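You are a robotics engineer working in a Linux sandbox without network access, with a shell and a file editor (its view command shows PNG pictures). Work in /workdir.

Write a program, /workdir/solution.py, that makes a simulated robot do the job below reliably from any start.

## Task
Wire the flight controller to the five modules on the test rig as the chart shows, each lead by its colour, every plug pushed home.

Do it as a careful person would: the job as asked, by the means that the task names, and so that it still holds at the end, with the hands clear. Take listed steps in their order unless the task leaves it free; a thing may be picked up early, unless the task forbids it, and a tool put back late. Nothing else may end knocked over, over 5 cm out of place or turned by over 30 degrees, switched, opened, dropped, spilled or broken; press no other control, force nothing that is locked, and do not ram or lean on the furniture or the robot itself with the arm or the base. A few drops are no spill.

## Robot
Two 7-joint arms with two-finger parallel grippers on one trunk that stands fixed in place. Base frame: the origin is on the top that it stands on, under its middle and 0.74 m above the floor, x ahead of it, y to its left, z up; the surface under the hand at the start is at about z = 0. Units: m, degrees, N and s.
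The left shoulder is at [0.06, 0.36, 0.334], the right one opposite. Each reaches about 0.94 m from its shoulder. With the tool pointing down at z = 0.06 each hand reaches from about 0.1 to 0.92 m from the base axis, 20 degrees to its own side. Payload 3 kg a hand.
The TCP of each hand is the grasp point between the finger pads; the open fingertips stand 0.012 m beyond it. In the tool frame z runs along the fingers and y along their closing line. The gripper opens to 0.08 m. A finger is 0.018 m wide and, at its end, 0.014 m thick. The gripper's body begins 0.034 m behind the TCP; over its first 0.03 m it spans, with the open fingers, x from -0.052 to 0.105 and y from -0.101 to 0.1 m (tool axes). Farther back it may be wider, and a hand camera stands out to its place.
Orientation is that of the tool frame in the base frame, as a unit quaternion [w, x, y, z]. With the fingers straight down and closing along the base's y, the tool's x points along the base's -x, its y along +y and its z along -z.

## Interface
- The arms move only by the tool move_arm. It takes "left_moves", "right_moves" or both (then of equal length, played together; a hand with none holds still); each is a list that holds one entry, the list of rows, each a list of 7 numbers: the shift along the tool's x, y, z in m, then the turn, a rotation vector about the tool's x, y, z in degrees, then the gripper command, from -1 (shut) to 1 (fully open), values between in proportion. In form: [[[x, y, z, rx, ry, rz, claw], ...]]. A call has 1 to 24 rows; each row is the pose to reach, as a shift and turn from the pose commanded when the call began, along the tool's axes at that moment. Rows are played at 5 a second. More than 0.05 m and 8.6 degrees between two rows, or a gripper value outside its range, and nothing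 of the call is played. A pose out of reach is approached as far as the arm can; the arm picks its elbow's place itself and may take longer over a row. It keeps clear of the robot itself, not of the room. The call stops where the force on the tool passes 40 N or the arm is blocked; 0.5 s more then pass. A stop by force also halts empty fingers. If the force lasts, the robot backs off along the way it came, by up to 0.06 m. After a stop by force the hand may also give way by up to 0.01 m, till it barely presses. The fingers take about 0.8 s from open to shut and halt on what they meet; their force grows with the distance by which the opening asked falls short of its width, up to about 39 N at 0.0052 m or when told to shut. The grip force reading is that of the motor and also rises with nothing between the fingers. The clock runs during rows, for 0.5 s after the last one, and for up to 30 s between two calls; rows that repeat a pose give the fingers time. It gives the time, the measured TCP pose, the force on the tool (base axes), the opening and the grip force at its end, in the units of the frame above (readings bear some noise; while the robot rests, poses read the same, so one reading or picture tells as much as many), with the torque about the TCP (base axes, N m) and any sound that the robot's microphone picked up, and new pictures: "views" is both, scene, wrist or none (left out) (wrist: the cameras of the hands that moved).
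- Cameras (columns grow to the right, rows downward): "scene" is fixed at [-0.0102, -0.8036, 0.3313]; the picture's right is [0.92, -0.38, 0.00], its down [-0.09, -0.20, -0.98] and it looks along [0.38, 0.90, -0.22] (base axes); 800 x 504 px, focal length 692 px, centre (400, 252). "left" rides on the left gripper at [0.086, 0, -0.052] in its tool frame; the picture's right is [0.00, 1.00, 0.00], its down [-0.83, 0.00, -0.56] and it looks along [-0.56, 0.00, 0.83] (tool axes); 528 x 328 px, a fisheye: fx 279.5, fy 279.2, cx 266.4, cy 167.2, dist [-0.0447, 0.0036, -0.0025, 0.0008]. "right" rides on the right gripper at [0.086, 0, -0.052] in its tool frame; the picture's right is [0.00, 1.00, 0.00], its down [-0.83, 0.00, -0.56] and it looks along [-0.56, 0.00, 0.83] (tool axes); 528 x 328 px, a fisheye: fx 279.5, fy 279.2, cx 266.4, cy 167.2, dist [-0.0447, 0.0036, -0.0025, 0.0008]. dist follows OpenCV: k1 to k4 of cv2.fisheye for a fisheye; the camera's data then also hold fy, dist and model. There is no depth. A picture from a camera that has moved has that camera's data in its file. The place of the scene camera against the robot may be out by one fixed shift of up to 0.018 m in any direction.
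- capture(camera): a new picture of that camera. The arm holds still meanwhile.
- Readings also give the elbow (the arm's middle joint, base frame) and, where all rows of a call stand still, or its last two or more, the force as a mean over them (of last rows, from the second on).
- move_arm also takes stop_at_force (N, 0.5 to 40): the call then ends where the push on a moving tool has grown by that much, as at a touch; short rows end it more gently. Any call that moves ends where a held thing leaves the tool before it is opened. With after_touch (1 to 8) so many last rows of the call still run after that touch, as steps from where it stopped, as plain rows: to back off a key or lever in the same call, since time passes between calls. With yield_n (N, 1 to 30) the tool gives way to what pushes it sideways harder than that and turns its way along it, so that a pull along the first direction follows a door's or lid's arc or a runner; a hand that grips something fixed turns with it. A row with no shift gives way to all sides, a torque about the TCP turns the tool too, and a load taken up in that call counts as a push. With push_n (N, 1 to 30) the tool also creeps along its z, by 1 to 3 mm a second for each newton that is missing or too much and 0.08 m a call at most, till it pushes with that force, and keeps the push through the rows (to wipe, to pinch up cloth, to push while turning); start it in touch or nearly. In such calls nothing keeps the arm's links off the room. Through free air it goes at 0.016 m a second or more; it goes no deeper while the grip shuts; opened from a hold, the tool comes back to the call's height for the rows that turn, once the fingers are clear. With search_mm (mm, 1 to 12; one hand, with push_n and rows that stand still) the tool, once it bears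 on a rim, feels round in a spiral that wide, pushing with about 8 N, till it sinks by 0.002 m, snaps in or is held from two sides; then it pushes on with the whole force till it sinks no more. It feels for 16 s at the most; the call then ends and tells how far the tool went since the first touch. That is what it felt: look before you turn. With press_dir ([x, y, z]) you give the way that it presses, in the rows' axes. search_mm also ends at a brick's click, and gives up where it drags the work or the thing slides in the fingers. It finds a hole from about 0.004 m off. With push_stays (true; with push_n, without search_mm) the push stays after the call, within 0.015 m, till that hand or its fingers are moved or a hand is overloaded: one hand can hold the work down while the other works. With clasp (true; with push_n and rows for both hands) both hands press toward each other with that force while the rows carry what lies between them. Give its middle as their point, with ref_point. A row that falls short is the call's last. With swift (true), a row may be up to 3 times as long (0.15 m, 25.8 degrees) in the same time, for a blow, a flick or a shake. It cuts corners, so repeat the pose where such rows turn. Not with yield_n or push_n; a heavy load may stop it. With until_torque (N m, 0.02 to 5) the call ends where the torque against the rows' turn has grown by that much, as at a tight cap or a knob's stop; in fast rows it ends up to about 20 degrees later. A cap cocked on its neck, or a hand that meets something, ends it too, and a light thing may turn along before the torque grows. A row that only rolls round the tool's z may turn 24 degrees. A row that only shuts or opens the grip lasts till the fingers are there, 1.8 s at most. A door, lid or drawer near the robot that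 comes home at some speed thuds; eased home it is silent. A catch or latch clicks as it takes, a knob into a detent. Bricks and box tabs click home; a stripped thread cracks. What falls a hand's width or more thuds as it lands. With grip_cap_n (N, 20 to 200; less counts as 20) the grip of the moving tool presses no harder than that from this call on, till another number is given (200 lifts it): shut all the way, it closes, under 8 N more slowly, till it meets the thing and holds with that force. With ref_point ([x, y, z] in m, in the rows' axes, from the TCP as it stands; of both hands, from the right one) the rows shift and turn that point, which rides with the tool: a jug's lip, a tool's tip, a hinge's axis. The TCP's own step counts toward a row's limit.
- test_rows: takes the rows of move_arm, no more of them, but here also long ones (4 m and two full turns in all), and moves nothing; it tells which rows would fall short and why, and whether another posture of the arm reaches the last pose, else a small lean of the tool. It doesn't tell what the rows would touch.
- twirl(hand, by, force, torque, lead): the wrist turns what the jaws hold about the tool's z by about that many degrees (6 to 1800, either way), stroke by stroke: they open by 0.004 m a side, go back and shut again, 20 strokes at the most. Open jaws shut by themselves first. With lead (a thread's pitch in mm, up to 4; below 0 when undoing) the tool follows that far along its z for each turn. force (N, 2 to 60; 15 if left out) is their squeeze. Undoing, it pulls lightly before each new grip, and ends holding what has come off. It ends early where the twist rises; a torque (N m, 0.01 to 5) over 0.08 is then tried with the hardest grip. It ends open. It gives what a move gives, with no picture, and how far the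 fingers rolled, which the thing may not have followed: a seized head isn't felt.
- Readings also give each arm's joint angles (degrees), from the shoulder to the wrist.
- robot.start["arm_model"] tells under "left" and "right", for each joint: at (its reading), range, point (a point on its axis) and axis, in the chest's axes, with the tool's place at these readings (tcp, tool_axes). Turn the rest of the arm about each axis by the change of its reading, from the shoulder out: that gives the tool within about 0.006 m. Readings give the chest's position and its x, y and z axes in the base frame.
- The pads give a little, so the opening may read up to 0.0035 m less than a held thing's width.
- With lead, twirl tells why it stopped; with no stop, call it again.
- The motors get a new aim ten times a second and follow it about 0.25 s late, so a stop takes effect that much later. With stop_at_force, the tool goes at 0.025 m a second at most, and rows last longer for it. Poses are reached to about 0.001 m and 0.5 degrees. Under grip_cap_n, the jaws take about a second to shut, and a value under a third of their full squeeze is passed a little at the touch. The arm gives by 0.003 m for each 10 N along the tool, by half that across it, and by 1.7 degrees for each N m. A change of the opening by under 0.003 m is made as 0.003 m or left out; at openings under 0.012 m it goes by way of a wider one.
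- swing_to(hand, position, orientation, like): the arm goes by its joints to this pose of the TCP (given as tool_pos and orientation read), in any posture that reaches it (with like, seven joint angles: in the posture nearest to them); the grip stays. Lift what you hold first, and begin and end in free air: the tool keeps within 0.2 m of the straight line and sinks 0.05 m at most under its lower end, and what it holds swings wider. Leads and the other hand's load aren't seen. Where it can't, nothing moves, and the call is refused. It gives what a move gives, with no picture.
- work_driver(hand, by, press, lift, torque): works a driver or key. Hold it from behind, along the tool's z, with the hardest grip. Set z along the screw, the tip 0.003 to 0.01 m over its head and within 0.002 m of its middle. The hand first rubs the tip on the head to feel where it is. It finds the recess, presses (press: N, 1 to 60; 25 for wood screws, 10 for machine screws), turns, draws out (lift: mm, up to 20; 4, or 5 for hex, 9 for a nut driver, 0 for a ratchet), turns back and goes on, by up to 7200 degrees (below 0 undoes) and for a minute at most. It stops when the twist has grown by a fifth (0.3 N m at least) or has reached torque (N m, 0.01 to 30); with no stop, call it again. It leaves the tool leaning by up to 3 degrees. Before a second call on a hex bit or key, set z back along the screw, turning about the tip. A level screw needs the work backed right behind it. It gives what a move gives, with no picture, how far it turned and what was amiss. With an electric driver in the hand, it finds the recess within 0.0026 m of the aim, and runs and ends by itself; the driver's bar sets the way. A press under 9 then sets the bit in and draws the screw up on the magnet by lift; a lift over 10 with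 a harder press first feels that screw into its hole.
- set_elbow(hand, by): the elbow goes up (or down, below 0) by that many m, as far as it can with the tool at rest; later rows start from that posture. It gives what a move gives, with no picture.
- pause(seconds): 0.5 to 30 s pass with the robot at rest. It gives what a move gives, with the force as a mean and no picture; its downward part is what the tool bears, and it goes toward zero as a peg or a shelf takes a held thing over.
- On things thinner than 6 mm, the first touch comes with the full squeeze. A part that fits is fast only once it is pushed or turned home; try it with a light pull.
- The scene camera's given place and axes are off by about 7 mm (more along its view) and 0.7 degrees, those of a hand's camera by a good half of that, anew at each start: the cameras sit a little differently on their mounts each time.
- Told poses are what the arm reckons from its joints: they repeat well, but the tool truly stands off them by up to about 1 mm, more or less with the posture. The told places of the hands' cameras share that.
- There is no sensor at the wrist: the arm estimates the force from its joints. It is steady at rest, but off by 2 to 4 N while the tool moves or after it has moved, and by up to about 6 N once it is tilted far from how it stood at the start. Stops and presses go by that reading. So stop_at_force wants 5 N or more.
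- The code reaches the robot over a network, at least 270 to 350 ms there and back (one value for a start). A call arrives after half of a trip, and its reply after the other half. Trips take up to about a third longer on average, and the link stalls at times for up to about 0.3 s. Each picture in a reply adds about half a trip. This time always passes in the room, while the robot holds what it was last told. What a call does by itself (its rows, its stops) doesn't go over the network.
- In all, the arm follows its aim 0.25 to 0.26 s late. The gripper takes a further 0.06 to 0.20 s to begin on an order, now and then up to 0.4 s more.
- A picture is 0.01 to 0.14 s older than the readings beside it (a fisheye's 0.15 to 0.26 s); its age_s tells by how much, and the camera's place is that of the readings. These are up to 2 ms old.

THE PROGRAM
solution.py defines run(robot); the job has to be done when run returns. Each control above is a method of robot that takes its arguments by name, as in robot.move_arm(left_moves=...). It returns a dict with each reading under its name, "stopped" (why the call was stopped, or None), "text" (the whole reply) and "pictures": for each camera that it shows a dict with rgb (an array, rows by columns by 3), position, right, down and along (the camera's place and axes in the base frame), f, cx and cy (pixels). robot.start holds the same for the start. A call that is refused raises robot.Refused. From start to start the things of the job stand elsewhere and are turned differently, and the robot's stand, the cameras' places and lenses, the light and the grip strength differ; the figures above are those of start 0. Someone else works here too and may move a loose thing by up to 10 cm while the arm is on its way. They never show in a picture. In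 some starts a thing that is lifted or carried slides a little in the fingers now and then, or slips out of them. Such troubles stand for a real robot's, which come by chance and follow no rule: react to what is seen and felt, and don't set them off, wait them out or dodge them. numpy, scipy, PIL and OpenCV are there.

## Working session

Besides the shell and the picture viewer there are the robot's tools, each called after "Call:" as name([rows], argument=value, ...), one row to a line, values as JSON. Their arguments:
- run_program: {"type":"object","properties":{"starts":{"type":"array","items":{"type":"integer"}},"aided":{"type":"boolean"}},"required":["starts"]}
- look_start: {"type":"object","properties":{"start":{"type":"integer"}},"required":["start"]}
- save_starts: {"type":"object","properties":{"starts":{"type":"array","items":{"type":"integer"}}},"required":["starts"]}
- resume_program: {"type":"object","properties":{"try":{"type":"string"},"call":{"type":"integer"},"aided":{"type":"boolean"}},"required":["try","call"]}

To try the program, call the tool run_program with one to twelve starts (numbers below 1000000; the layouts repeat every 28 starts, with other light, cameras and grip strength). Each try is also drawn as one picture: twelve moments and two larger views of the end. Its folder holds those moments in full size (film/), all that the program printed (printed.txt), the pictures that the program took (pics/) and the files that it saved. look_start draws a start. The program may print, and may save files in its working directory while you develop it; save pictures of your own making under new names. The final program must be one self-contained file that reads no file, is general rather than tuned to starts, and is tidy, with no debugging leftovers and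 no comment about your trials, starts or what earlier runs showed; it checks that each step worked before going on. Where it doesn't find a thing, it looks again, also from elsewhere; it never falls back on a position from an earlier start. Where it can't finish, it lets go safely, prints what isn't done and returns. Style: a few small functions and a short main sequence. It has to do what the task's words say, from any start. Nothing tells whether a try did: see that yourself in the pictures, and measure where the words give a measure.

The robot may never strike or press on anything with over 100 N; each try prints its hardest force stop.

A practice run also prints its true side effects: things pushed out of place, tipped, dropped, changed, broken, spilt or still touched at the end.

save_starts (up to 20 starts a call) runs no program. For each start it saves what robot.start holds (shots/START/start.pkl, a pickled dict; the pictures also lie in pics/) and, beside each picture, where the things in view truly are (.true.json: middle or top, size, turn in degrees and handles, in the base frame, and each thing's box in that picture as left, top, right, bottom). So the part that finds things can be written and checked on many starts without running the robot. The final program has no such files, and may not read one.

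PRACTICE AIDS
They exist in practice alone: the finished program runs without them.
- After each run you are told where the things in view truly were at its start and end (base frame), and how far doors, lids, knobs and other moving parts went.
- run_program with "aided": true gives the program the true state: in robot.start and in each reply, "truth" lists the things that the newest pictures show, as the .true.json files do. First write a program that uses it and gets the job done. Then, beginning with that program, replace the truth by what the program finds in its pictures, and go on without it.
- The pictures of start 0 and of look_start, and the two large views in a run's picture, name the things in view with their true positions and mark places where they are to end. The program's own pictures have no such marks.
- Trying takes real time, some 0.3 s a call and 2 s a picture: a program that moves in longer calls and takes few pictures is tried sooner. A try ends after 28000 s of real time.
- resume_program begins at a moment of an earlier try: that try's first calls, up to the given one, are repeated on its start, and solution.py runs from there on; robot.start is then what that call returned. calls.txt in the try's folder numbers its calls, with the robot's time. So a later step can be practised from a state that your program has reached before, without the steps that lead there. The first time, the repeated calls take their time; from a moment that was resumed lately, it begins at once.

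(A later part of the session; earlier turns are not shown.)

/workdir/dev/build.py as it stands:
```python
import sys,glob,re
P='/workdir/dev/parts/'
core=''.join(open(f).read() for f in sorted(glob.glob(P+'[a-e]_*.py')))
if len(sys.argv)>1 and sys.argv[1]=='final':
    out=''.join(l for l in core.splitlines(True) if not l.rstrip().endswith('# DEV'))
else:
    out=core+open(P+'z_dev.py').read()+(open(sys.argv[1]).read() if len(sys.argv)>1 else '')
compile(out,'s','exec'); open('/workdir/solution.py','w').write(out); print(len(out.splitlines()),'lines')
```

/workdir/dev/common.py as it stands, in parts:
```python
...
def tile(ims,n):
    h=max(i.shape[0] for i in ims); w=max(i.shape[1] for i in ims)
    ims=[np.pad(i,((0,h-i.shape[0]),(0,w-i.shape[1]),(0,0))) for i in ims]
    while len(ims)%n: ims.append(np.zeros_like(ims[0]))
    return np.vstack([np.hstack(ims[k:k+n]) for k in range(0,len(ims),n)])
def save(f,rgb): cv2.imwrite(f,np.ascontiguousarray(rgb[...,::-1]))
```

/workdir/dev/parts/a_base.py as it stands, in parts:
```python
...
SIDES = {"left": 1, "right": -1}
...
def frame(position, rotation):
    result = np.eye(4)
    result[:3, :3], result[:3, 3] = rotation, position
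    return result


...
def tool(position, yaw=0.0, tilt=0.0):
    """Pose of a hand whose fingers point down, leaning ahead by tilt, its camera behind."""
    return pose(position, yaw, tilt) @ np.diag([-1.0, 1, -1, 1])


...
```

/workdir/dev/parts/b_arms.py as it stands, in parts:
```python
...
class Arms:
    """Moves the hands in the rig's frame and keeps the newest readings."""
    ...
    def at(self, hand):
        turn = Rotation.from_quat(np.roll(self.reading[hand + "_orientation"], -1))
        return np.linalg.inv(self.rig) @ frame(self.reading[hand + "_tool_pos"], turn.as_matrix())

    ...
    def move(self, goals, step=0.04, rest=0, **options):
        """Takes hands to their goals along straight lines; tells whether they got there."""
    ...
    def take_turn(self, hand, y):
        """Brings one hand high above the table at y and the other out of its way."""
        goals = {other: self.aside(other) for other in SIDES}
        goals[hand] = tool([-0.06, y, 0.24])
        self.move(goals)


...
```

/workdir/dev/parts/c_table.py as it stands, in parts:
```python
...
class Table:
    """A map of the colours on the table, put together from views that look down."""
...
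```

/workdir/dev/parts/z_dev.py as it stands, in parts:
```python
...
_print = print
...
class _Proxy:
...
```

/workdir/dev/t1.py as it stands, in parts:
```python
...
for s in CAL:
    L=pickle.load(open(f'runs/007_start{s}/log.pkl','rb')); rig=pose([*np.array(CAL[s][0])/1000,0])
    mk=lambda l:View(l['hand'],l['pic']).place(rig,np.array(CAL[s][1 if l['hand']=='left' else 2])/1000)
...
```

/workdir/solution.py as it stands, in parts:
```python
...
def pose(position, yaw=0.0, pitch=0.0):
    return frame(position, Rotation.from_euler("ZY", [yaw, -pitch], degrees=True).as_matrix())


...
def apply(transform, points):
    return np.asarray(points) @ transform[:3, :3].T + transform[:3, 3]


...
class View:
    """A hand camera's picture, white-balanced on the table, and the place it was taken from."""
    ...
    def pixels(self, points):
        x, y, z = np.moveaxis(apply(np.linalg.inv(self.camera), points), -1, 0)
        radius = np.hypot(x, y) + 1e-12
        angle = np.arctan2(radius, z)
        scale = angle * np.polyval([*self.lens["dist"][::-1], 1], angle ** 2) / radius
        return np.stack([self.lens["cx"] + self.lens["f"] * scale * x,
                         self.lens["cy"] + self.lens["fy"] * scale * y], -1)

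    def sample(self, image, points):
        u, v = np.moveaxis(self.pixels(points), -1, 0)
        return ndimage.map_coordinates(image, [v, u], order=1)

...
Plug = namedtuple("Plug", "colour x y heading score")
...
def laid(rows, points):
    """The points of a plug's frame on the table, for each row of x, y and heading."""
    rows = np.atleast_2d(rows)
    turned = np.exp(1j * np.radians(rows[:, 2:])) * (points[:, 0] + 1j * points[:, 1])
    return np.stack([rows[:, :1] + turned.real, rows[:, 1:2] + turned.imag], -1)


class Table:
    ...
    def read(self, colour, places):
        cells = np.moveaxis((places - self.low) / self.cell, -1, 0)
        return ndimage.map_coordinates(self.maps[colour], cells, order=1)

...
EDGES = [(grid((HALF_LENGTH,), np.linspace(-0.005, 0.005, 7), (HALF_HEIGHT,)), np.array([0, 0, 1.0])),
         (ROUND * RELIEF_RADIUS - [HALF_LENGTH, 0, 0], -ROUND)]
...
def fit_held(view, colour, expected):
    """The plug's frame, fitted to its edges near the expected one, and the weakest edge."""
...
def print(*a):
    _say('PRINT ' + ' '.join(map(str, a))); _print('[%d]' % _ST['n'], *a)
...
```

```bash
cd /workdir; grep -v "push \|survey" runs/009_start16/notes.txt | cut -c1-210 | head -100; grep push runs/009_start16/notes.txt | head -24
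```

```text
  8    ! move_arm  ['left hand out of reach, approached as far as the arm can: row 3 (row 3: the arm is stretched; short by 0.016 m and 0.0 degrees)']
  8    ! move missed left:([-0.065 -0.26 0.09] [-0.0002 -0.0167 0.0005 0.0247 0.0366 0.261] [-0.712 0.585 0.3])
 18 calibrated values:[0.0003 0.0098 0.0223 -0.0023 0.0002 -0.0058 -0.0028 0.0043 0.0034 0.0019 0.0007 -0.0078 -0.0122 0.0043 -0.0111] counts:left:26 right:29 total:56
 20 chart 
 23 options loose:(b(-66,384,-8 s1.36) b(-83,281,-11 s1.34) g(-100,-296,-4 s1.27) g(-110,-400,-7 s1.19) y(-104,-119,14 s1.36) y(-80,-221,11 s1.30) r(-102,228,22 s1.34) r(-62,132,22 s1.36) w(-105,33,8 s1.21) w(-
 26 close plugs:(b(-83,281,-9 s1.40)) plug:b(-83,281,-11 s1.34)
 26 pick grasp:right/22/0 gap:0.0015 entry:0 crowd:[0 0]
 31 gripped width:0.0172 miss:[-0.0001 0.0001 0.0002 0.25 -0.051 0.0371] plug:b(-83,281,-9 s1.40) grasp:right/22/0
 36 held fit:[3.1 0.733 -0.983 1.05] edges:[0.512 0.488 0.315 0.302] colour:blue
 36 sight hole:[0 -0.153 -0.126]
 54 options loose:(b(-107,320,54 s1.34) g(-100,-296,-4 s1.26) g(-109,-400,-7 s1.24) y(-104,-119,14 s1.36) y(-80,-221,11 s1.29) r(-102,228,22 s1.33) r(-62,132,22 s1.35) w(-106,33,8 s1.22) w(-87,-68,12 s1.24)) st
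 57 close plugs:(b(-107,320,55 s1.40)) plug:b(-107,320,54 s1.34)
 57 pick grasp:right/25/0 gap:0.0015 entry:0 crowd:[0 0]
 62 gripped width:0.017 miss:[0.0007 0.0005 -0.0001 -0.199 -0.25 -0.107] plug:b(-107,320,55 s1.40) grasp:right/25/0
 66 held fit:[1.19 0.836 -2.25 -0.363] edges:[0.131 0.666 0.389 0.372] colour:blue
 66 sight hole:[0 -0.864 -0.95]
 85 options loose:(g(-100,-296,-4 s1.27) g(-110,-400,-6 s1.20) y(-104,-119,14 s1.35) y(-80,-221,11 s1.28) r(-103,228,24 s1.29) r(-63,131,23 s1.36) w(-106,33,8 s1.19) w(-87,-68,13 s1.22)) steps:((0.828 w(-87,-68
 88 close plugs:(w(-87,-68,9 s1.32)) plug:w(-87,-68,13 s1.22)
 88 pick grasp:right/22/0 gap:0.0015 entry:0 crowd:[0 0]
 93 gripped width:0.017 miss:[-0.0006 0.0003 0.0003 -0.276 0.415 0.176] plug:w(-87,-68,9 s1.32) grasp:right/22/0
 96 held fit:[8.65 0.968 -2.64 1.83] edges:[1.23 1.26 1.14 0.932] colour:white
 96 sight hole:[0 0.0196 -0.238]
115 options loose:(g(-100,-297,-4 s1.28) g(-109,-401,-6 s1.24) y(-104,-119,14 s1.36) y(-79,-223,2 s1.20) r(-103,229,23 s1.34) r(-63,132,23 s1.36) w(-104,30,45 s1.23)) steps:((-2.46 w(-104,30,45 s1.23) 6 None) (
118 close plugs:(w(-102,30,46 s1.35)) plug:w(-104,30,45 s1.23)
118 pick grasp:left/22/0 gap:0.0015 entry:0 crowd:[0 0]
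123 gripped width:0.0172 miss:[0.0001 0.0003 0.0004 -0.135 0.6 0.0981] plug:w(-102,30,46 s1.35) grasp:left/22/0
127 held fit:[4.25 1.32 -1.54 0.018] edges:[1.67 1.24 0.981 0.854] colour:white
127 sight hole:[0 0.0046 -0.616]
145 options loose:(g(-100,-296,-4 s1.28) g(-109,-400,-6 s1.25) y(-104,-119,14 s1.37) y(-79,-222,6 s1.22) r(-103,228,23 s1.33) r(-63,132,23 s1.34)) steps:((0.658 g(-100,-296,-4 s1.28) 1 -0.17) (2.16 r(-63,132,23
147    ! test_rows  ['right hand would fall short: row 1, 4, 5, 6 (row 1: joint 4 at its end (1 is at the shoulder); short by 0.013 m and 3.0 degrees; another posture of the arm reaches the last pose)']
148    ! test_rows  ['right hand would fall short: row 1, 4, 5, 6 (row 1: joint 4 at its end (1 is at the shoulder); short by 0.019 m and 5.0 degrees; another posture of the arm reaches the last pose)']
150 close plugs:(g(-100,-296,-5 s1.39)) plug:g(-100,-296,-4 s1.28)
150 pick grasp:right/12/0 gap:0.0015 entry:0 crowd:[0 0]
155 gripped width:0.0172 miss:[0.0003 0.0002 0.0001 -0.0106 -0.17 -0.244] plug:g(-100,-296,-5 s1.39) grasp:right/12/0
160 held fit:[4.38 0.978 -2.82 1.49] edges:[0.317 0.524 0.294 0.284] colour:green
160 sight hole:[0 0.173 -0.379]
180 options loose:(y(-103,-118,-10 s1.36) y(-95,-175,-24 s1.31) r(-102,229,21 s1.34) r(-63,133,23 s1.35) g(-187,-162,-90 s1.31)) steps:((-2.58 g(-187,-162,-90 s1.31) 5 None) (0.572 y(-103,-118,-10 s1.36) 2 -0.1
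183 close plugs:(g(-187,-162,-90 s1.39)) plug:g(-187,-162,-90 s1.31)
183 pick grasp:left/22/0 gap:0.005 entry:-0.03 crowd:[0.24 0.07]
189 gripped width:0.017 miss:[-0.0007 0.0002 0.0003 0.304 0.175 0.0685] plug:g(-187,-162,-90 s1.39) grasp:left/22/0
194 held fit:[12.2 1.49 -1.45 6.74] edges:[0.693 0.0227 0.605 0.473] colour:green
194 sight hole:None
195 held fit:[0.408 -0.0416 -0.197 0.132] edges:[0.508 0.0252 0.207 0.315] colour:green
195 sight hole:[0 -0.184 -0.748]
215 held fit:[-7.86 -0.0188 3.4 -9.08] edges:[0.516 0.344 0.202 0.218] colour:green
215 sight hole:[0 -0.245 -0.509]
232 options loose:(y(-104,-116,-30 s1.35) y(-98,-157,-10 s1.33) r(-102,228,22 s1.34) r(-62,132,22 s1.36)) steps:((0.739 y(-104,-116,-30 s1.35) 2 None) (2.12 r(-62,132,22 s1.36) 9 -0.17) (3.5 y(-98,-157,-10 s1.3
233    ! move_arm  ['left hand out of reach, approached as far as the arm can: row 3 (row 3: joint 1 at its end (1 is at the shoulder); short by 0.036 m and 4.0 degrees)']
233    ! move missed left:([-0.06 -0.117 0.24] [0.0184 -0.17 0.0216 0.0148 -21.4 0.383] [0.0993 -0.5 0.3]) right:([-0.215 -0.53 0.33] [0.112 -0.103 -0.0075 -0.115 -16.9 -0.115] [-0.199 0.6 0])
234    ! test_rows  ['left hand would fall short: row 1, 2, 3, 4, 5 (row 1: joint 1 at its end (1 is at the shoulder); short by 0.205 m and 52.0 degrees; another posture of the arm reaches the last pose)']
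235    ! test_rows  ['left hand would fall short: row 1, 2, 3, 4, 5 (row 1: joint 1 at its end (1 is at the shoulder); short by 0.205 m and 54.0 degrees; another posture of the arm reaches the last pose)']
236    ! test_rows  ['left hand would fall short: row 1, 2, 3, 4, 5 (row 1: joint 1 at its end (1 is at the shoulder); short by 0.207 m and 44.0 degrees; another posture of the arm reaches the last pose)']
237    ! test_rows  ['left hand would fall short: row 1, 2, 3, 4, 5 (row 1: joint 1 at its end (1 is at the shoulder); short by 0.208 m and 37.0 degrees; another posture of the arm reaches the last pose)']
238    ! test_rows  ['left hand would fall short: row 1, 2, 3, 4, 5 (row 1: joint 1 at its end (1 is at the shoulder); short by 0.207 m and 46.0 degrees; another posture of the arm reaches the last pose)']
239    ! test_rows  ['left hand would fall short: row 1, 2, 3, 4, 5 (row 1: joint 1 at its end (1 is at the shoulder); short by 0.206 m and 49.0 degrees; another posture of the arm reaches the last pose)']
240    ! test_rows  ['left hand would fall short: row 1, 2, 3, 4, 5 (row 1: joint 1 at its end (1 is at the shoulder); short by 0.207 m and 37.0 degrees; another posture of the arm reaches the last pose)']
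241    ! test_rows  ['left hand would fall short: row 1, 2, 3, 4, 5 (row 1: joint 1 at its end (1 is at the shoulder); short by 0.208 m and 27.0 degrees; another posture of the arm reaches the last pose)']
242    ! test_rows  ['left hand would fall short: row 1, 2, 3, 4 (row 1: joint 1 at its end (1 is at the shoulder); short by 0.208 m and 43.0 degrees; another posture of the arm reaches the last pose)']
243    ! test_rows  ['left hand would fall short: row 1, 2, 3, 4 (row 1: joint 1 at its end (1 is at the shoulder); short by 0.208 m and 46.0 degrees; another posture of the arm reaches the last pose)']
244    ! test_rows  ['left hand would fall short: row 1, 2, 3, 4 (row 1: joint 1 at its end (1 is at the shoulder); short by 0.208 m and 33.0 degrees; another posture of the arm reaches the last pose)']
245    ! test_rows  ['left hand would fall short: row 1, 2, 3, 4 (row 1: joint 1 at its end (1 is at the shoulder); short by 0.209 m and 22.0 degrees; another posture of the arm reaches the last pose)']
247    ! test_rows  ["right hand would fall short: row 2 (row 2: the arm would meet the robot's body; short by 0.023 m and 0.0 degrees; another posture of the arm reaches the last pose)"]
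248    ! test_rows  ["right hand would fall short: row 5, 6 (row 5: the arm would meet the robot's body; short by 0.114 m and 15.0 degrees; another posture of the arm reaches the last pose)"]
250 close plugs:(y(-104,-117,-29 s1.40)) plug:y(-104,-116,-30 s1.35)
250 pick grasp:right/12/0 gap:0.0015 entry:0 crowd:[0 0]
255 gripped width:0.0172 miss:[0.0002 -0.0006 -0.0002 0.154 -0.0519 0.0073] plug:y(-104,-117,-29 s1.40) grasp:right/12/0
259 held fit:[5.08 1.3 -2.6 1.66] edges:[0.853 0.958 0.682 0.588] colour:yellow
259 sight hole:[0 0.438 -0.203]
278 options loose:(r(-102,228,23 s1.34) r(-62,132,22 s1.35) y(-32,-191,-50 s1.28)) steps:((-2.68 y(-32,-191,-50 s1.28) 7 None) (1.13 r(-62,132,22 s1.35) 9 -0.17) (3.5 r(-102,228,23 s1.34) 4 None))
281 PRINT no hand can take the yellow plug to CAMERA
283 options loose:(r(-102,228,22 s1.34) r(-62,133,23 s1.35) y(-31,-192,-51 s1.29)) steps:((-0.708 y(-31,-192,-51 s1.29) 7 None) (1.16 r(-62,133,23 s1.35) 9 -0.17) (3.54 r(-102,228,22 s1.34) 4 None))
286 PRINT no hand can take the yellow plug to CAMERA
288 options loose:(r(-102,229,23 s1.34) r(-62,133,23 s1.33) y(-32,-192,-50 s1.26)) steps:((1.16 r(-62,133,23 s1.33) 9 -0.17) (1.26 y(-32,-192,-50 s1.26) 7 None) (3.54 r(-102,229,23 s1.34) 4 None))
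290    ! test_rows  ["right hand would fall short: row 6, 7 (row 6: the arm would meet the robot's body; short by 0.191 m and 0.0 degrees; another posture of the arm reaches the last pose)"]
291    ! test_rows  ["right hand would fall short: row 6, 7 (row 6: the arm would meet the robot's body; short by 0.204 m and 0.0 degrees; another posture of the arm reaches the last pose)"]
293 close plugs:(r(-62,132,23 s1.40)) plug:r(-62,133,23 s1.33)
293 pick grasp:right/12/0 gap:0.0015 entry:0 crowd:[0 0]
298 gripped width:0.0172 miss:[0.0009 0.0001 0.0006 -0.0932 0.0404 -0.24] plug:r(-62,132,23 s1.40) grasp:right/12/0
304 held fit:[-0.135 1.03 -1.01 2.14] edges:[0.186 0.506 0.4 0.28] colour:red
304 sight hole:[0 0.373 -0.82]
321 options loose:(r(-128,74,72 s1.17) y(-19,-199,-55 s1.06)) steps:((-0.119 r(-128,74,72 s1.17) 4 None) (3.85 y(-19,-199,-55 s1.06) 7 None))
324 close plugs:(r(-127,76,72 s1.34)) plug:r(-128,74,72 s1.17)
324 pick grasp:left/22/0 gap:0.005 entry:0.01 crowd:[0.19 0.18]
330 gripped width:0.0202 miss:[0.0005 -0.0002 0.0001 -0.0099 -0.0412 -0.046] plug:r(-127,76,72 s1.34) grasp:left/22/0
333 PRINT the fingers did not close on the red plug's sides
335 options loose:(r(-127,72,74 s1.25) y(-19,-200,-55 s1.02)) steps:((1.66 r(-127,72,74 s1.25) 4 None) (3.85 y(-19,-200,-55 s1.02) 7 None))
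337    ! test_rows  ['left hand would fall short: row 1, 2, 3, 4, 5, 6 (row 1: joint 1, 7 at its end (1 is at the shoulder); short by 0.068 m and 48.0 degrees; another posture of the arm reaches the last pose)'
338    ! test_rows  ['left hand would fall short: row 1, 2, 3, 4, 5, 6 (row 1: joint 1, 7 at its end (1 is at the shoulder); short by 0.07 m and 50.0 degrees; another posture of the arm reaches the last pose)']
339    ! test_rows  ['left hand would fall short: row 1, 2, 3, 4, 5, 6 (row 1: joint 1, 7 at its end (1 is at the shoulder); short by 0.063 m and 42.0 degrees; another posture of the arm reaches the last pose)'
340    ! test_rows  ['left hand would fall short: row 1, 2, 3, 4, 5, 6 (row 1: joint 1, 7 at its end (1 is at the shoulder); short by 0.054 m and 36.0 degrees; another posture of the arm reaches the last pose)'
341    ! test_rows  ['left hand would fall short: row 1, 2, 3, 4, 5, 6 (row 1: joint 1, 7 at its end (1 is at the shoulder); short by 0.064 m and 38.0 degrees; another posture of the arm reaches the last pose)'
342    ! test_rows  ['left hand would fall short: row 1, 2, 3, 4, 5, 6 (row 1: joint 1, 7 at its end (1 is at the shoulder); short by 0.066 m and 39.0 degrees; another posture of the arm reaches the last pose)'
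343    ! test_rows  ['left hand would fall short: row 1, 2, 3, 4, 5, 6 (row 1: joint 1, 7 at its end (1 is at the shoulder); short by 0.057 m and 33.0 degrees; another posture of the arm reaches the last pose)'
344    ! test_rows  ['left hand would fall short: row 1, 2, 3, 4, 5, 6 (row 1: joint 1, 7 at its end (1 is at the shoulder); short by 0.046 m and 26.0 degrees; another posture of the arm reaches the last pose)'
345    ! test_rows  ['left hand would fall short: row 1, 2, 3, 4, 5, 6 (row 1: joint 1, 7 at its end (1 is at the shoulder); short by 0.058 m and 28.0 degrees; another posture of the arm reaches the last pose)'
346    ! test_rows  ['left hand would fall short: row 1, 2, 3, 4, 5, 6 (row 1: joint 1, 7 at its end (1 is at the shoulder); short by 0.06 m and 30.0 degrees; another posture of the arm reaches the last pose)']
347    ! test_rows  ['left hand would fall short: row 1, 2, 3, 4, 5, 6 (row 1: joint 1, 7 at its end (1 is at the shoulder); short by 0.05 m and 23.0 degrees; another posture of the arm reaches the last pose)']
348    ! test_rows  ['left hand would fall short: row 1, 2, 3, 4, 5, 6 (row 1: joint 1, 7 at its end (1 is at the shoulder); short by 0.035 m and 15.0 degrees; another posture of the arm reaches the last pose)'
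351 close plugs:(r(-128,72,75 s1.40)) plug:r(-127,72,74 s1.25)
351 pick grasp:right/22/0 gap:0.005 entry:0.015 crowd:[0.23 0.1]
 40 push depth:-0.587 force:[0.201 0.9 -0.4] off:[-0.0304 0.348] snap:False
 41 push depth:2.61 force:[1 0.899 -0.5] off:[-0.0348 -0.352] snap:False
 42 push depth:4.39 force:[0.301 0.9 -1.4] off:[-0.137 -0.252] snap:False
 43 push depth:6.15 force:[-2.9 0.704 -3.5] off:[-0.34 -0.252] snap:False
 44 push depth:7.77 force:[-5 0.207 -2.3] off:[-0.042 -0.352] snap:False
 45 push depth:8.95 force:[-10.8 -0.885 0.2] off:[0.0563 -0.352] snap:False
 46 push depth:11.5 force:[-8.5 -0.288 0.4] off:[0.0529 -0.352] snap:False
 47 push depth:13.1 force:[-10.2 -0.386 -2.3] off:[0.0505 -0.352] snap:True
 71 push depth:-0.231 force:[-0.3 0.2 -0.4] off:[-0.0175 -0.744] snap:False
 72 push depth:2.17 force:[-0.7 0.101 0.3] off:[0.0792 -0.744] snap:False
 73 push depth:4.24 force:[-1.9 -0.597 -1.7] off:[-0.524 -1.14] snap:False
 74 push depth:5.42 force:[-4.3 -0.294 -2.8] off:[0.175 -1.14] snap:False
 75 push depth:5.92 force:[-8.3 -1.59 -2.1] off:[0.174 -1.14] snap:False
 76 push depth:7.29 force:[-11.6 -3.08 -1.8] off:[-0.228 -1.24] snap:False
 77 push depth:8.27 force:[-15.8 -3.88 -1.1] off:[-0.229 -0.844] snap:False
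 78 push depth:12.5 force:[-12.6 -2.88 -2.4] off:[-0.0352 -0.944] snap:True
 99 push depth:-1.03 force:[-0.0996 0.3 -0.2] off:[0.345 -0.136] snap:False
100 push depth:1.87 force:[0.0999 -0.1 0.4] off:[0.241 -0.336] snap:False
101 push depth:4.37 force:[-0.499 0.401 0.3] off:[-0.0625 0.165] snap:False
102 push depth:6.77 force:[-0.899 0.401 0.4] off:[-0.266 -0.0355] snap:False
103 push depth:9.57 force:[-0.499 0.601 0] off:[-0.37 -0.435] snap:False
104 push depth:10.2 force:[-4.3 -0.194 -2.6] off:[0.229 -1.04] snap:False
105 push depth:11.3 force:[-9.8 1.11 -1.7] off:[-0.172 -1.14] snap:False
106 push depth:12.8 force:[-13.2 2.02 -1.4] off:[-0.174 -0.935] snap:False
```

View /workdir/runs/009_start16/film.png

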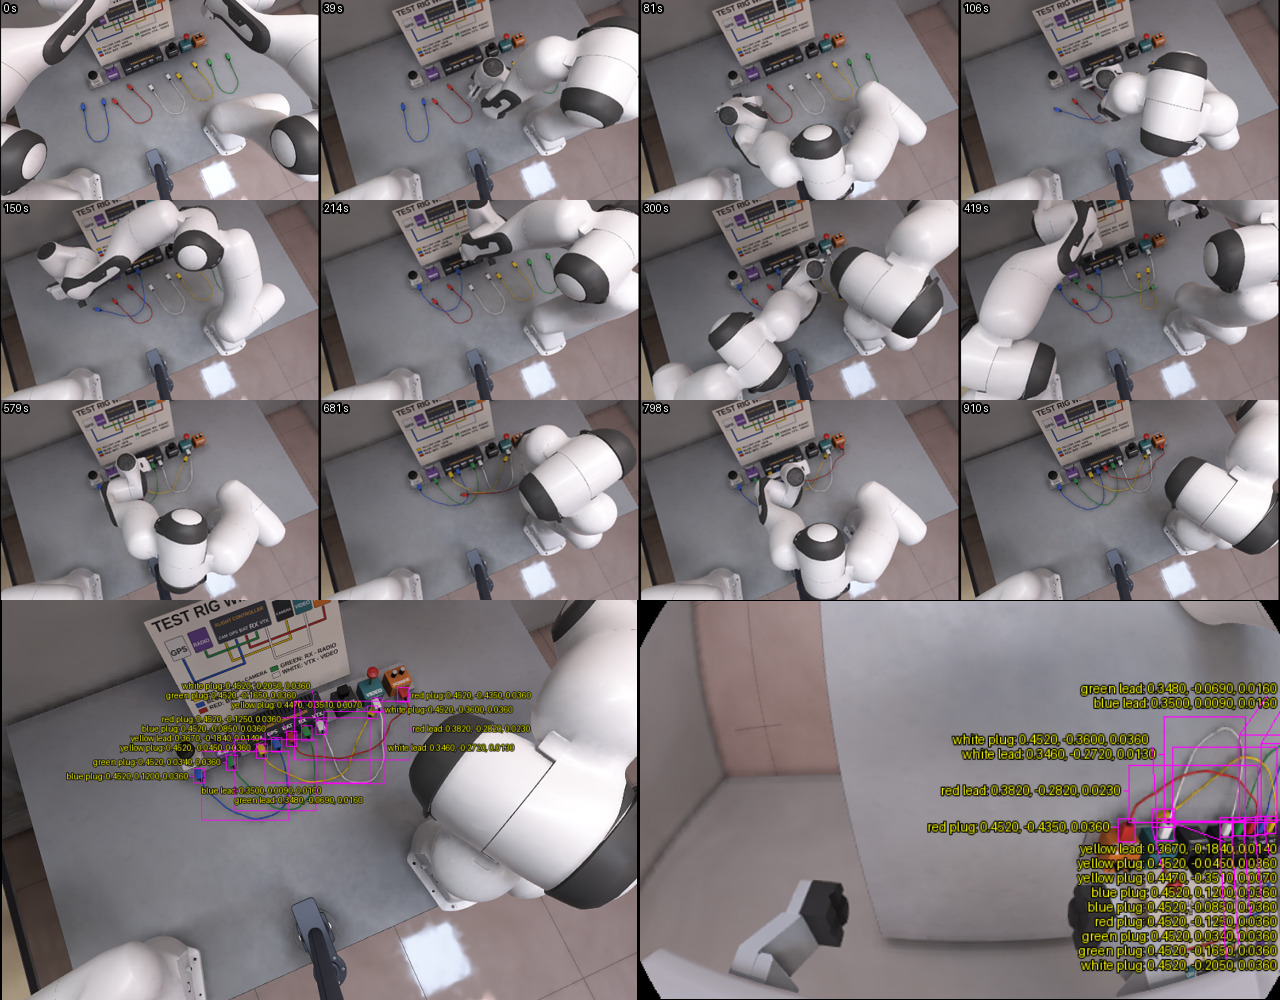

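```bash
cd /workdir; ls -l --time-style=full-iso runs/009_start16/pics | awk '{print $7,$9}' | sed -n '2p;$p'; ls -l --time-style=full-iso solution.py runs/009_start16/*.txt | awk '{print $7,$9}'; cat > dev/lib.py <<'E'
import sys,glob,pickle,time; sys.path.insert(0,'/workdir/dev')
import common as C
for f in sorted(glob.glob('/workdir/dev/parts/[a-e]_*.py')): exec(compile(open(f).read(),f,'exec'))
NOTES=[]
def note(tag,**k): NOTES.append((tag,k))
np.set_printoptions(suppress=True,linewidth=200,precision=2)
def rundir(r): return glob.glob(f'/workdir/runs/{r}*')[0] if '_' not in r else '/workdir/runs/'+r
def load(r):
    L=[]
    with open(rundir(r)+'/log.pkl','rb') as f:
        while True:
            try: L.append(pickle.load(f))
            except EOFError: return L
def mkview(d):
    v=View(d['hand'],d['pic']); v.camera=d['camera']; return v
COL=dict(red=(255,0,0),yellow=(255,255,0),green=(0,255,0),blue=(60,60,255),white=(255,255,255),black=(0,0,0))
def outline(im,T,plugs):
    for p in plugs:
        q=(laid(p[1:4],np.array([[.013,.009],[.023,0],[.013,-.009],[-.013,-.009],[-.013,.009]]))[0]-T.low)/T.cell
        cv2.polylines(im,[q[:,::-1].round().astype(np.int32)],True,(255,0,255),1)
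    return im[::-1,::-1].copy()
def draw(T,plugs=()):
    im=np.full((*T.maps['red'].shape,3),110.)
    for c,m in T.maps.items(): im=im*(1-m[...,None])+m[...,None]*np.array(COL[c])
    return outline(im.astype(np.uint8).copy(),T,plugs)
def photo(views,low,high,cell,z=0.007):
    x,y=np.meshgrid(*(np.arange(a,b,cell) for a,b in zip(low,high)),indexing='ij'); P=np.stack([x,y,x*0+z],-1)
    near=np.argmin([abs(y-v.camera[1,3]) for v in views],0)
    return np.stack([np.choose(near,[v.sample(np.ascontiguousarray(v.rgb[...,c]),P) for v in views]) for c in range(3)],-1).__mul__(125).clip(0,255).astype(np.uint8)
def label(im,t): return cv2.putText(np.ascontiguousarray(im),str(t),(4,16),0,0.5,(255,0,255),1)
def heldpic(v,T,k=4,mark=True):
    c=v.pixels(T[:3,3]).round().astype(int); o=c-45; o=o.clip(0,[437,237])
    im=cv2.resize((v.rgb[o[1]:o[1]+90,o[0]:o[0]+90]*140).clip(0,255).astype(np.uint8),None,fx=k,fy=k,interpolation=cv2.INTER_CUBIC)
    if mark:
        for pts,_ in EDGES:
            for q in v.pixels(apply(T,pts)): cv2.circle(im,tuple(((q-o+.5)*k-.5).round().astype(int).tolist()),1,(255,0,255),-1)
    return im[::-1,::-1].copy()
E
cat > dev/t2.py <<'E'
exec(open('/workdir/dev/lib.py').read())
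L=load(sys.argv[1]); ims=[]
for l in L:
    if l['tag']=='gripped' and 'views' in l:
        p=Plug(*l['plug']); v=mkview(l['views'][0]); R=np.linalg.inv(l['rig'])
        t=min([t for t in l['truth'] if t['name']==p.colour+' plug'],key=lambda t:np.linalg.norm(apply(R,t['centre'])[:2]-[p.x,p.y])); c=apply(R,t['centre'])
        E=pose([p.x,p.y,0.007],p.heading); T,s=fit_held(v,p.colour,E)
        print(l['n'],l['hand'],p.colour,'truth',(apply(np.linalg.inv(E),c))*1000,'fit',NOTES[-1][1]['fit'],'tcp',apply(np.linalg.inv(E),l['at'][:3,3])*1000)
        ims.append(label(heldpic(v,T),'g%d'%l['n']))
    if l['tag']=='held':
        v=mkview(l['views'][0]); T,s=fit_held(v,l['colour'],l['expected']); R=np.linalg.inv(l['rig'])
        c=min([apply(R,t['centre']) for t in l['truth'] if t['name']==l['colour']+' plug'],key=lambda c:np.linalg.norm(c-T[:3,3]))
        print('   ',l['n'],'truth',(apply(np.linalg.inv(l['expected']),c))*1000,'fit',NOTES[-1][1]['fit'])
        ims.append(label(heldpic(v,T),'h%d'%l['n']))
C.save('/workdir/pics/a.png',C.tile(ims[:16],4))
E
python3 dev/t2.py 009
```

```text
00:00:00.000000000 000_left.json
00:00:00.000000000 446_right.png
00:00:00.000000000 runs/009_start16/calls.txt
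05:54:04.669283279 runs/009_start16/notes.txt
05:54:04.671355097 runs/009_start16/printed.txt
05:35:03.688866317 solution.py
31 right blue truth [ 0.36 -0.28  0.  ] fit [ 8.56  0.47 -2.18  2.05] tcp [-7.66 -0.15  9.2 ]
    36 truth [0.53 0.49 0.49] fit [ 3.1   0.73 -0.98  1.05]
62 right blue truth [-0.26 -0.4   0.  ] fit [-0.11  1.25 -1.68 -0.31] tcp [-7.45 -0.47  9.4 ]
    66 truth [-0.64  1.05  0.1 ] fit [ 1.19  0.84 -2.25 -0.36]
93 right white truth [ 0.27 -0.2   0.  ] fit [ 6.64  0.54  1.51 16.05] tcp [-8.15 -0.34  9.1 ]
    96 truth [ 0.96 -0.17 -0.4 ] fit [ 8.65  0.97 -2.64  1.83]
123 left white truth [-0.2   0.12  0.  ] fit [ 1.14 -0.1   1.35  9.87] tcp [-7.56 -0.35  9.4 ]
    127 truth [-0.68  0.23 -0.02] fit [ 4.25  1.32 -1.54  0.02]
155 right green truth [ 0.9  -0.06  0.  ] fit [ 4.68  0.99 -2.99  0.54] tcp [-5.21 -0.15  8.3 ]
    160 truth [-0.02  0.29 -0.21] fit [ 4.38  0.98 -2.82  1.49]
189 left green truth [ 7.71 -0.15  1.  ] fit [ 2.82  1.23  1.23 -4.17] tcp [-8.29 -0.19 12.5 ]
    194 truth [8.94 0.45 1.15] fit [12.2   1.49 -1.45  6.74]
    195 truth [-3.28 -1.38  2.99] fit [ 0.41 -0.04 -0.2   0.13]
    215 truth [-8.5  -0.52  4.08] fit [-7.86 -0.02  3.4  -9.08]
255 right yellow truth [1.29 1.08 0.  ] fit [ 4.07  0.89 -2.42  0.48] tcp [-5.23  0.63  8.  ]
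    259 truth [ 1.11  0.08 -0.27] fit [ 5.08  1.3  -2.6   1.66]
298 right red truth [-0.28 -0.34  0.  ] fit [-1.12  1.39 -0.47 -0.87] tcp [-4.73 -0.11  8.9 ]
    304 truth [-0.31  0.18  0.51] fit [-0.14  1.03 -1.01  2.14]
330 left red truth [-4.18  0.34  4.  ] fit [-7.64  0.01  2.6  -5.97] tcp [-7.09  0.24 12.8 ]
357 right red truth [-1.96  0.24  2.  ] fit [ -1.69   2.03  -0.99 -14.38] tcp [-7.24 -0.18 12.1 ]
    361 truth [-1.86  0.41  2.19] fit [-2.81  0.89  1.21 -4.55]
```

View /workdir/pics/a.png

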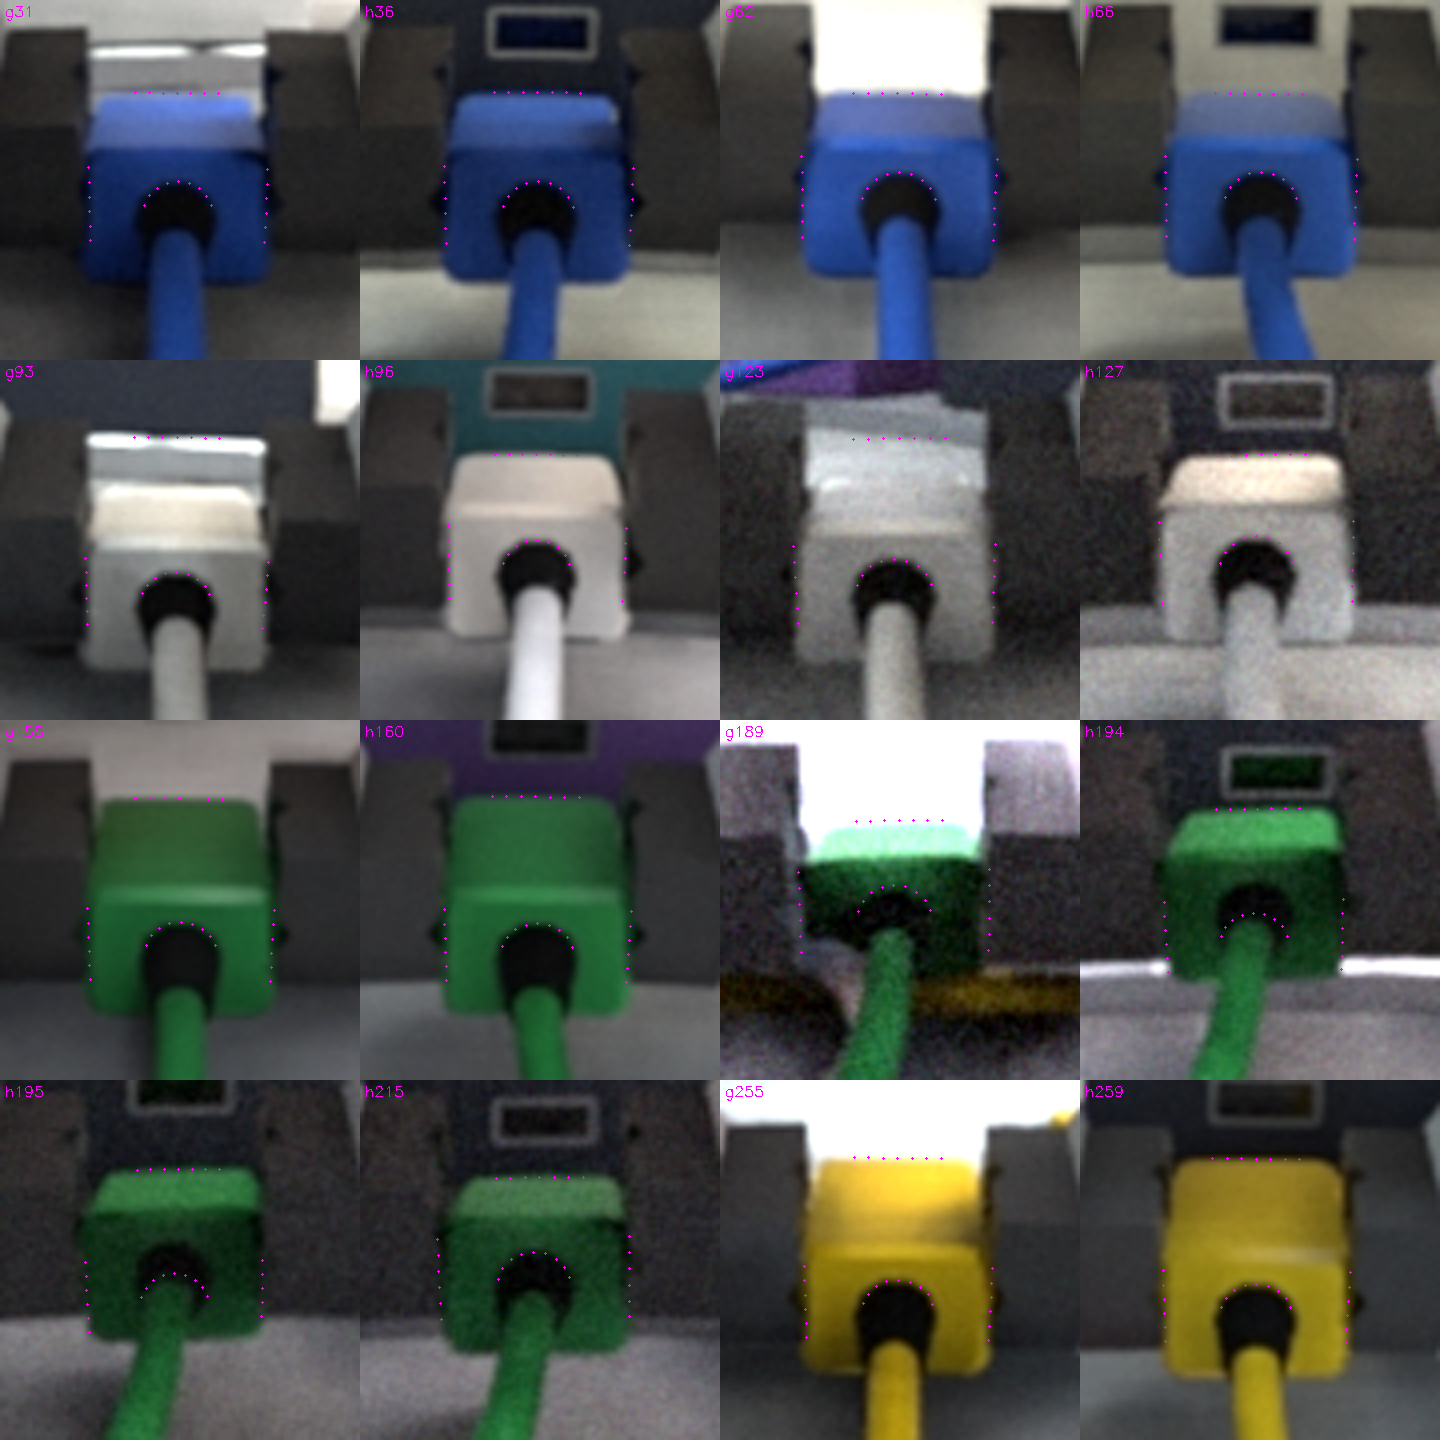

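```bash
cd /workdir; cat > dev/sv.py <<'E'
exec(open('/workdir/dev/lib.py').read())
# usage: sv.py RUN [survey|close|both] [from to]
L=load(sys.argv[1]); kind=sys.argv[2]; a,b=(int(sys.argv[3]),int(sys.argv[4])) if len(sys.argv)>3 else (0,9999)
ims=[]
for i,l in enumerate(L):
    if not a<=l['n']<=b or l['tag']!=kind: continue
    V=[mkview(v) for v in l['views']]
    if kind=='survey':
        lo,hi,c=(-0.3,-0.5),(0.04,0.5),0.0013; T=Table(V,lo,hi,c); P=[Plug(*p) for p in L[i+1].get('loose',[])] if i+1<len(L) else []
        ims.append(label(outline(photo(V,lo,hi,c),T,P),l['n']))
    else:
        p=Plug(*l['plug']); lo,hi,c=(p.x-.07,p.y-.07),(p.x+.07,p.y+.07),0.0004; T=Table(V,lo,hi,c)
        ims.append(label(outline(photo(V,lo,hi,c),T,[Plug(*q) for q in l['plugs']]),l['n']))
C.save('/workdir/pics/a.png',C.tile(ims[:12],2 if kind=='survey' else 4))
E
python3 dev/sv.py 009 survey 0 340; grep survey runs/009_start16/notes.txt | cut -c1-120 | head -12
```

```text
 23 survey fills:[0 0 0 0 0 0 0 0 0 0.0217] empty:(0 1 2 3 4 5 6 7 8 9)
 54 survey fills:[0 0 0 1 0 0 0 0 0 0.0207] empty:(0 1 2 4 5 6 7 8 9)
 85 survey fills:[1 0 0 1 0 0 0 0 0 0.0223] empty:(1 2 4 5 6 7 8 9)
115 survey fills:[1 0 0 1 0 0 0 0 1 0.0194] empty:(1 2 4 5 6 7 9)
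145 survey fills:[1 0 0 1 0 0 1 0 1 0.0137] empty:(1 2 4 5 7 9)
180 survey fills:[1 1 0 1 0 0 1 0 1 0.0132] empty:(2 4 5 7 9)
232 survey fills:[1 1 0 1 0 1 1 0 1 0.0276] empty:(2 4 7 9)
278 survey fills:[1 1 1 1 0 1 1 0 1 0.0344] empty:(4 7 9)
283 survey fills:[1 1 1 1 0 1 1 0 1 0.0159] empty:(4 7 9)
288 survey fills:[1 1 1 1 0 1 1 0 1 0.0114] empty:(4 7 9)
321 survey fills:[1 1 1 1 0 1 1 0 1 1] empty:(4 7)
335 survey fills:[1 1 1 1 0 1 1 0 1 1] empty:(4 7)
```

View /workdir/pics/a.png

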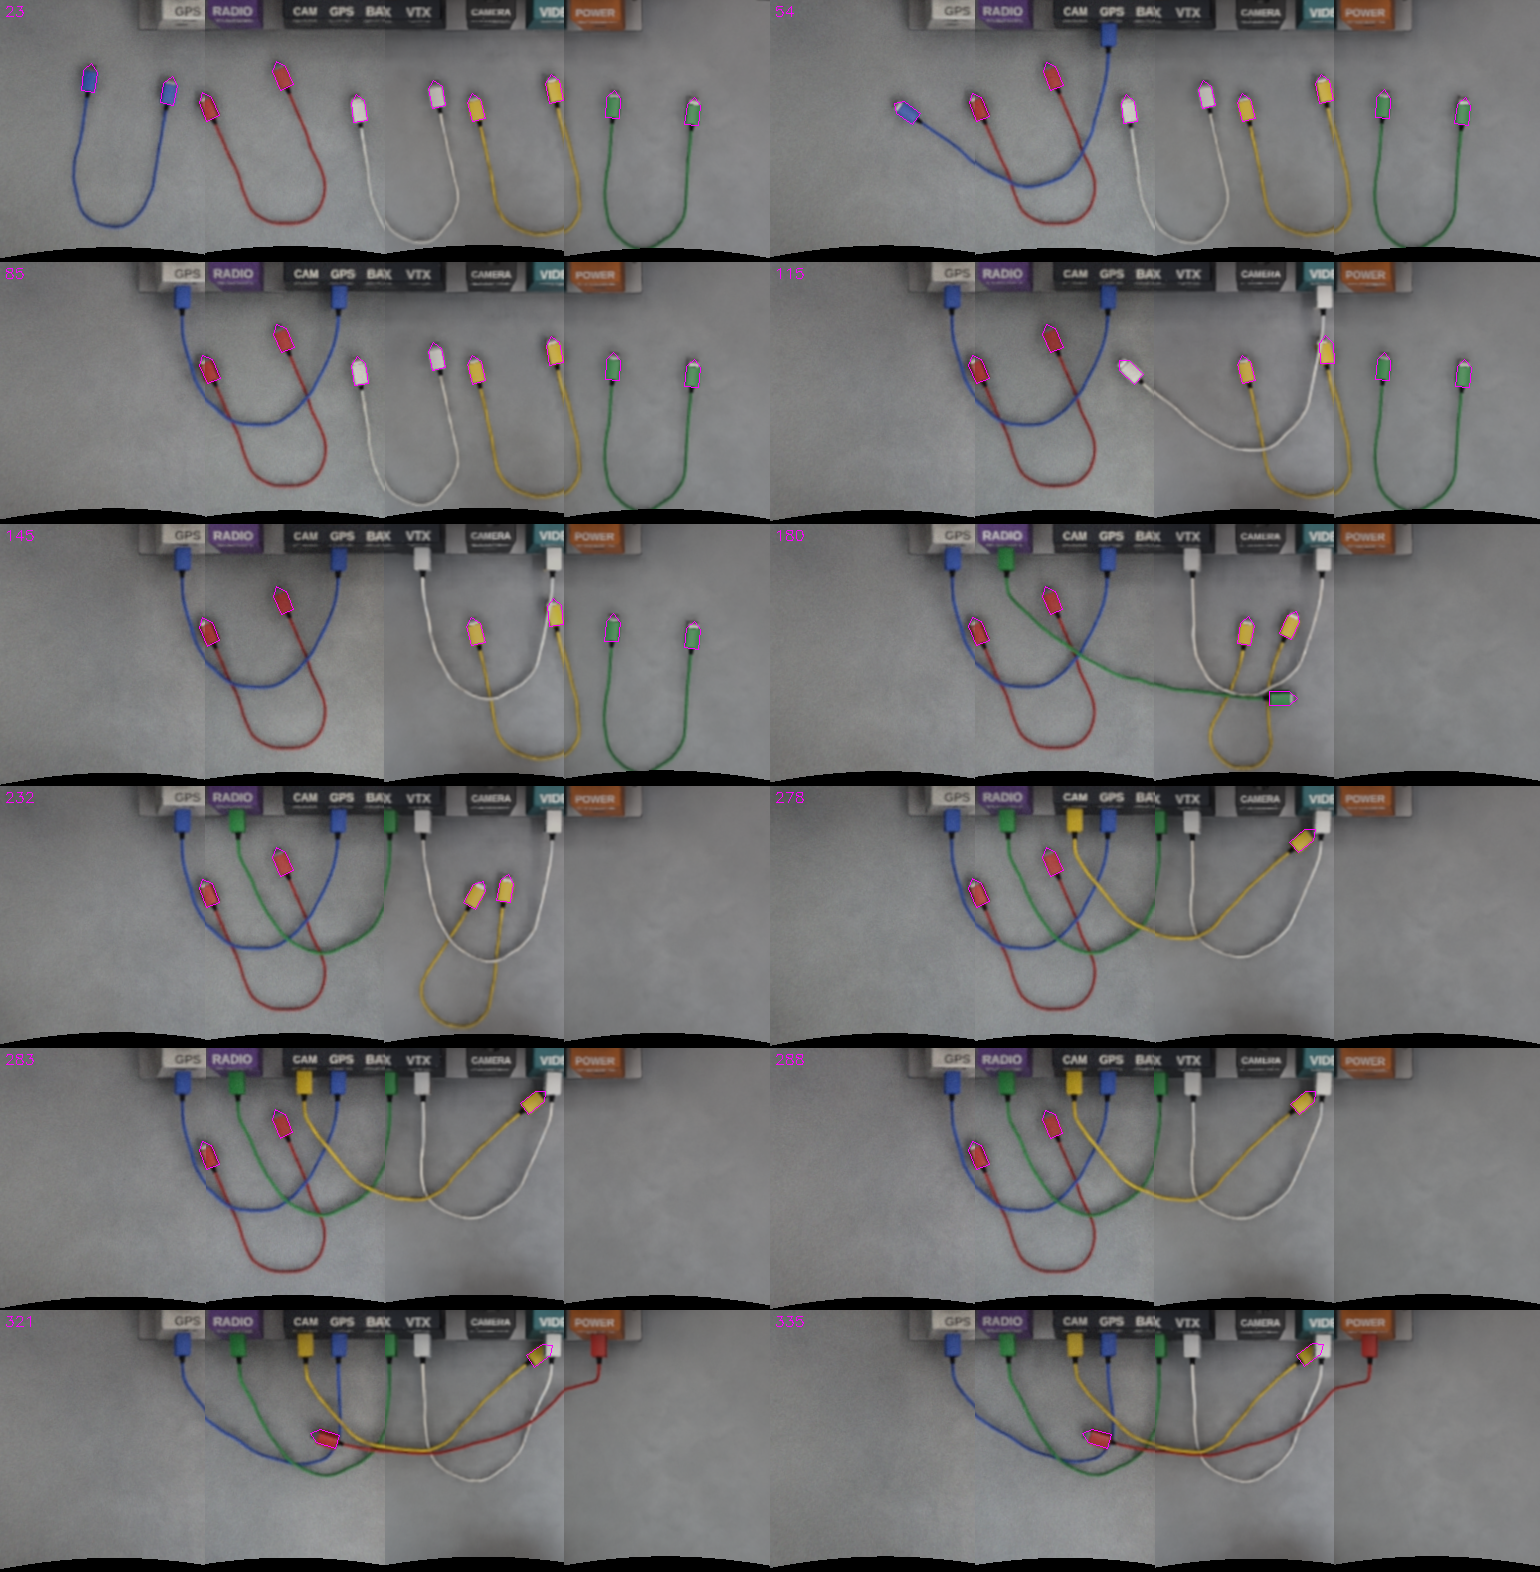

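```bash
cd /workdir; cat > dev/x_post.py <<'E'

def run(robot):
    arms = Arms(_Proxy(robot)); R = robot
    def J(t): _print(t, ' | '.join(' '.join('%d' % a for a in arms.reading[h + '_joint angles']) for h in SIDES), 't %.0f' % arms.reading['clock'])
    arms.move({hand: frame([*arms.at(hand)[:2, 3], 0.37], arms.at(hand)[:3, :3]) for hand in SIDES}); J('up')
    arms.move({'left': tool([.36, .2, .3]), 'right': tool([.36, -.3, .3])}); J('first')
    arms.rig = pose([0.465, -0.15, 0])
    def swing(h):
        p = arms.reading[h + '_tool_pos']; j = arms.reading[h + '_joint angles']
        az = np.degrees(np.arctan2(p[1] - 0.36 * SIDES[h], p[0] - 0.06))
        try: arms.reading = R.swing_to(hand=h, position=list(p), orientation=list(arms.reading[h + '_orientation']), like=[-float(az), j[1], 0, j[3], 0, j[5], -float(az)])
        except R.Refused as e: _print('refused', str(e)[:200])
        J(' swing ' + h)
    for k in range(6):
        for l, r in ((0.35, -0.12), (0.12, -0.35)):
            arms.move({"left": tool([-0.03, l, 0.26], 0, -30), "right": tool([-0.03, r, 0.26], 0, -30)}); J('survey')
        h = ('left', 'right')[k % 2]; y = (-0.1, 0.1, -0.2, 0.2, 0.1, -0.3)[k]
        arms.take_turn(h, y); J('turn')
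        if k > 1: swing(h); swing(('right', 'left')[k % 2])
        arms.move({h: tool([-0.15, y, 0.1], (-60, 60)[k % 2], 22)}); J('low')
        arms.move({h: tool([-0.06, 0, 0.1], 0, 22)}); J('sock')
        arms.move({h: tool([-0.06, 0, 0.2], 0, 22)})
E
python3 dev/build.py dev/x_post.py
```

```text
787 lines
```

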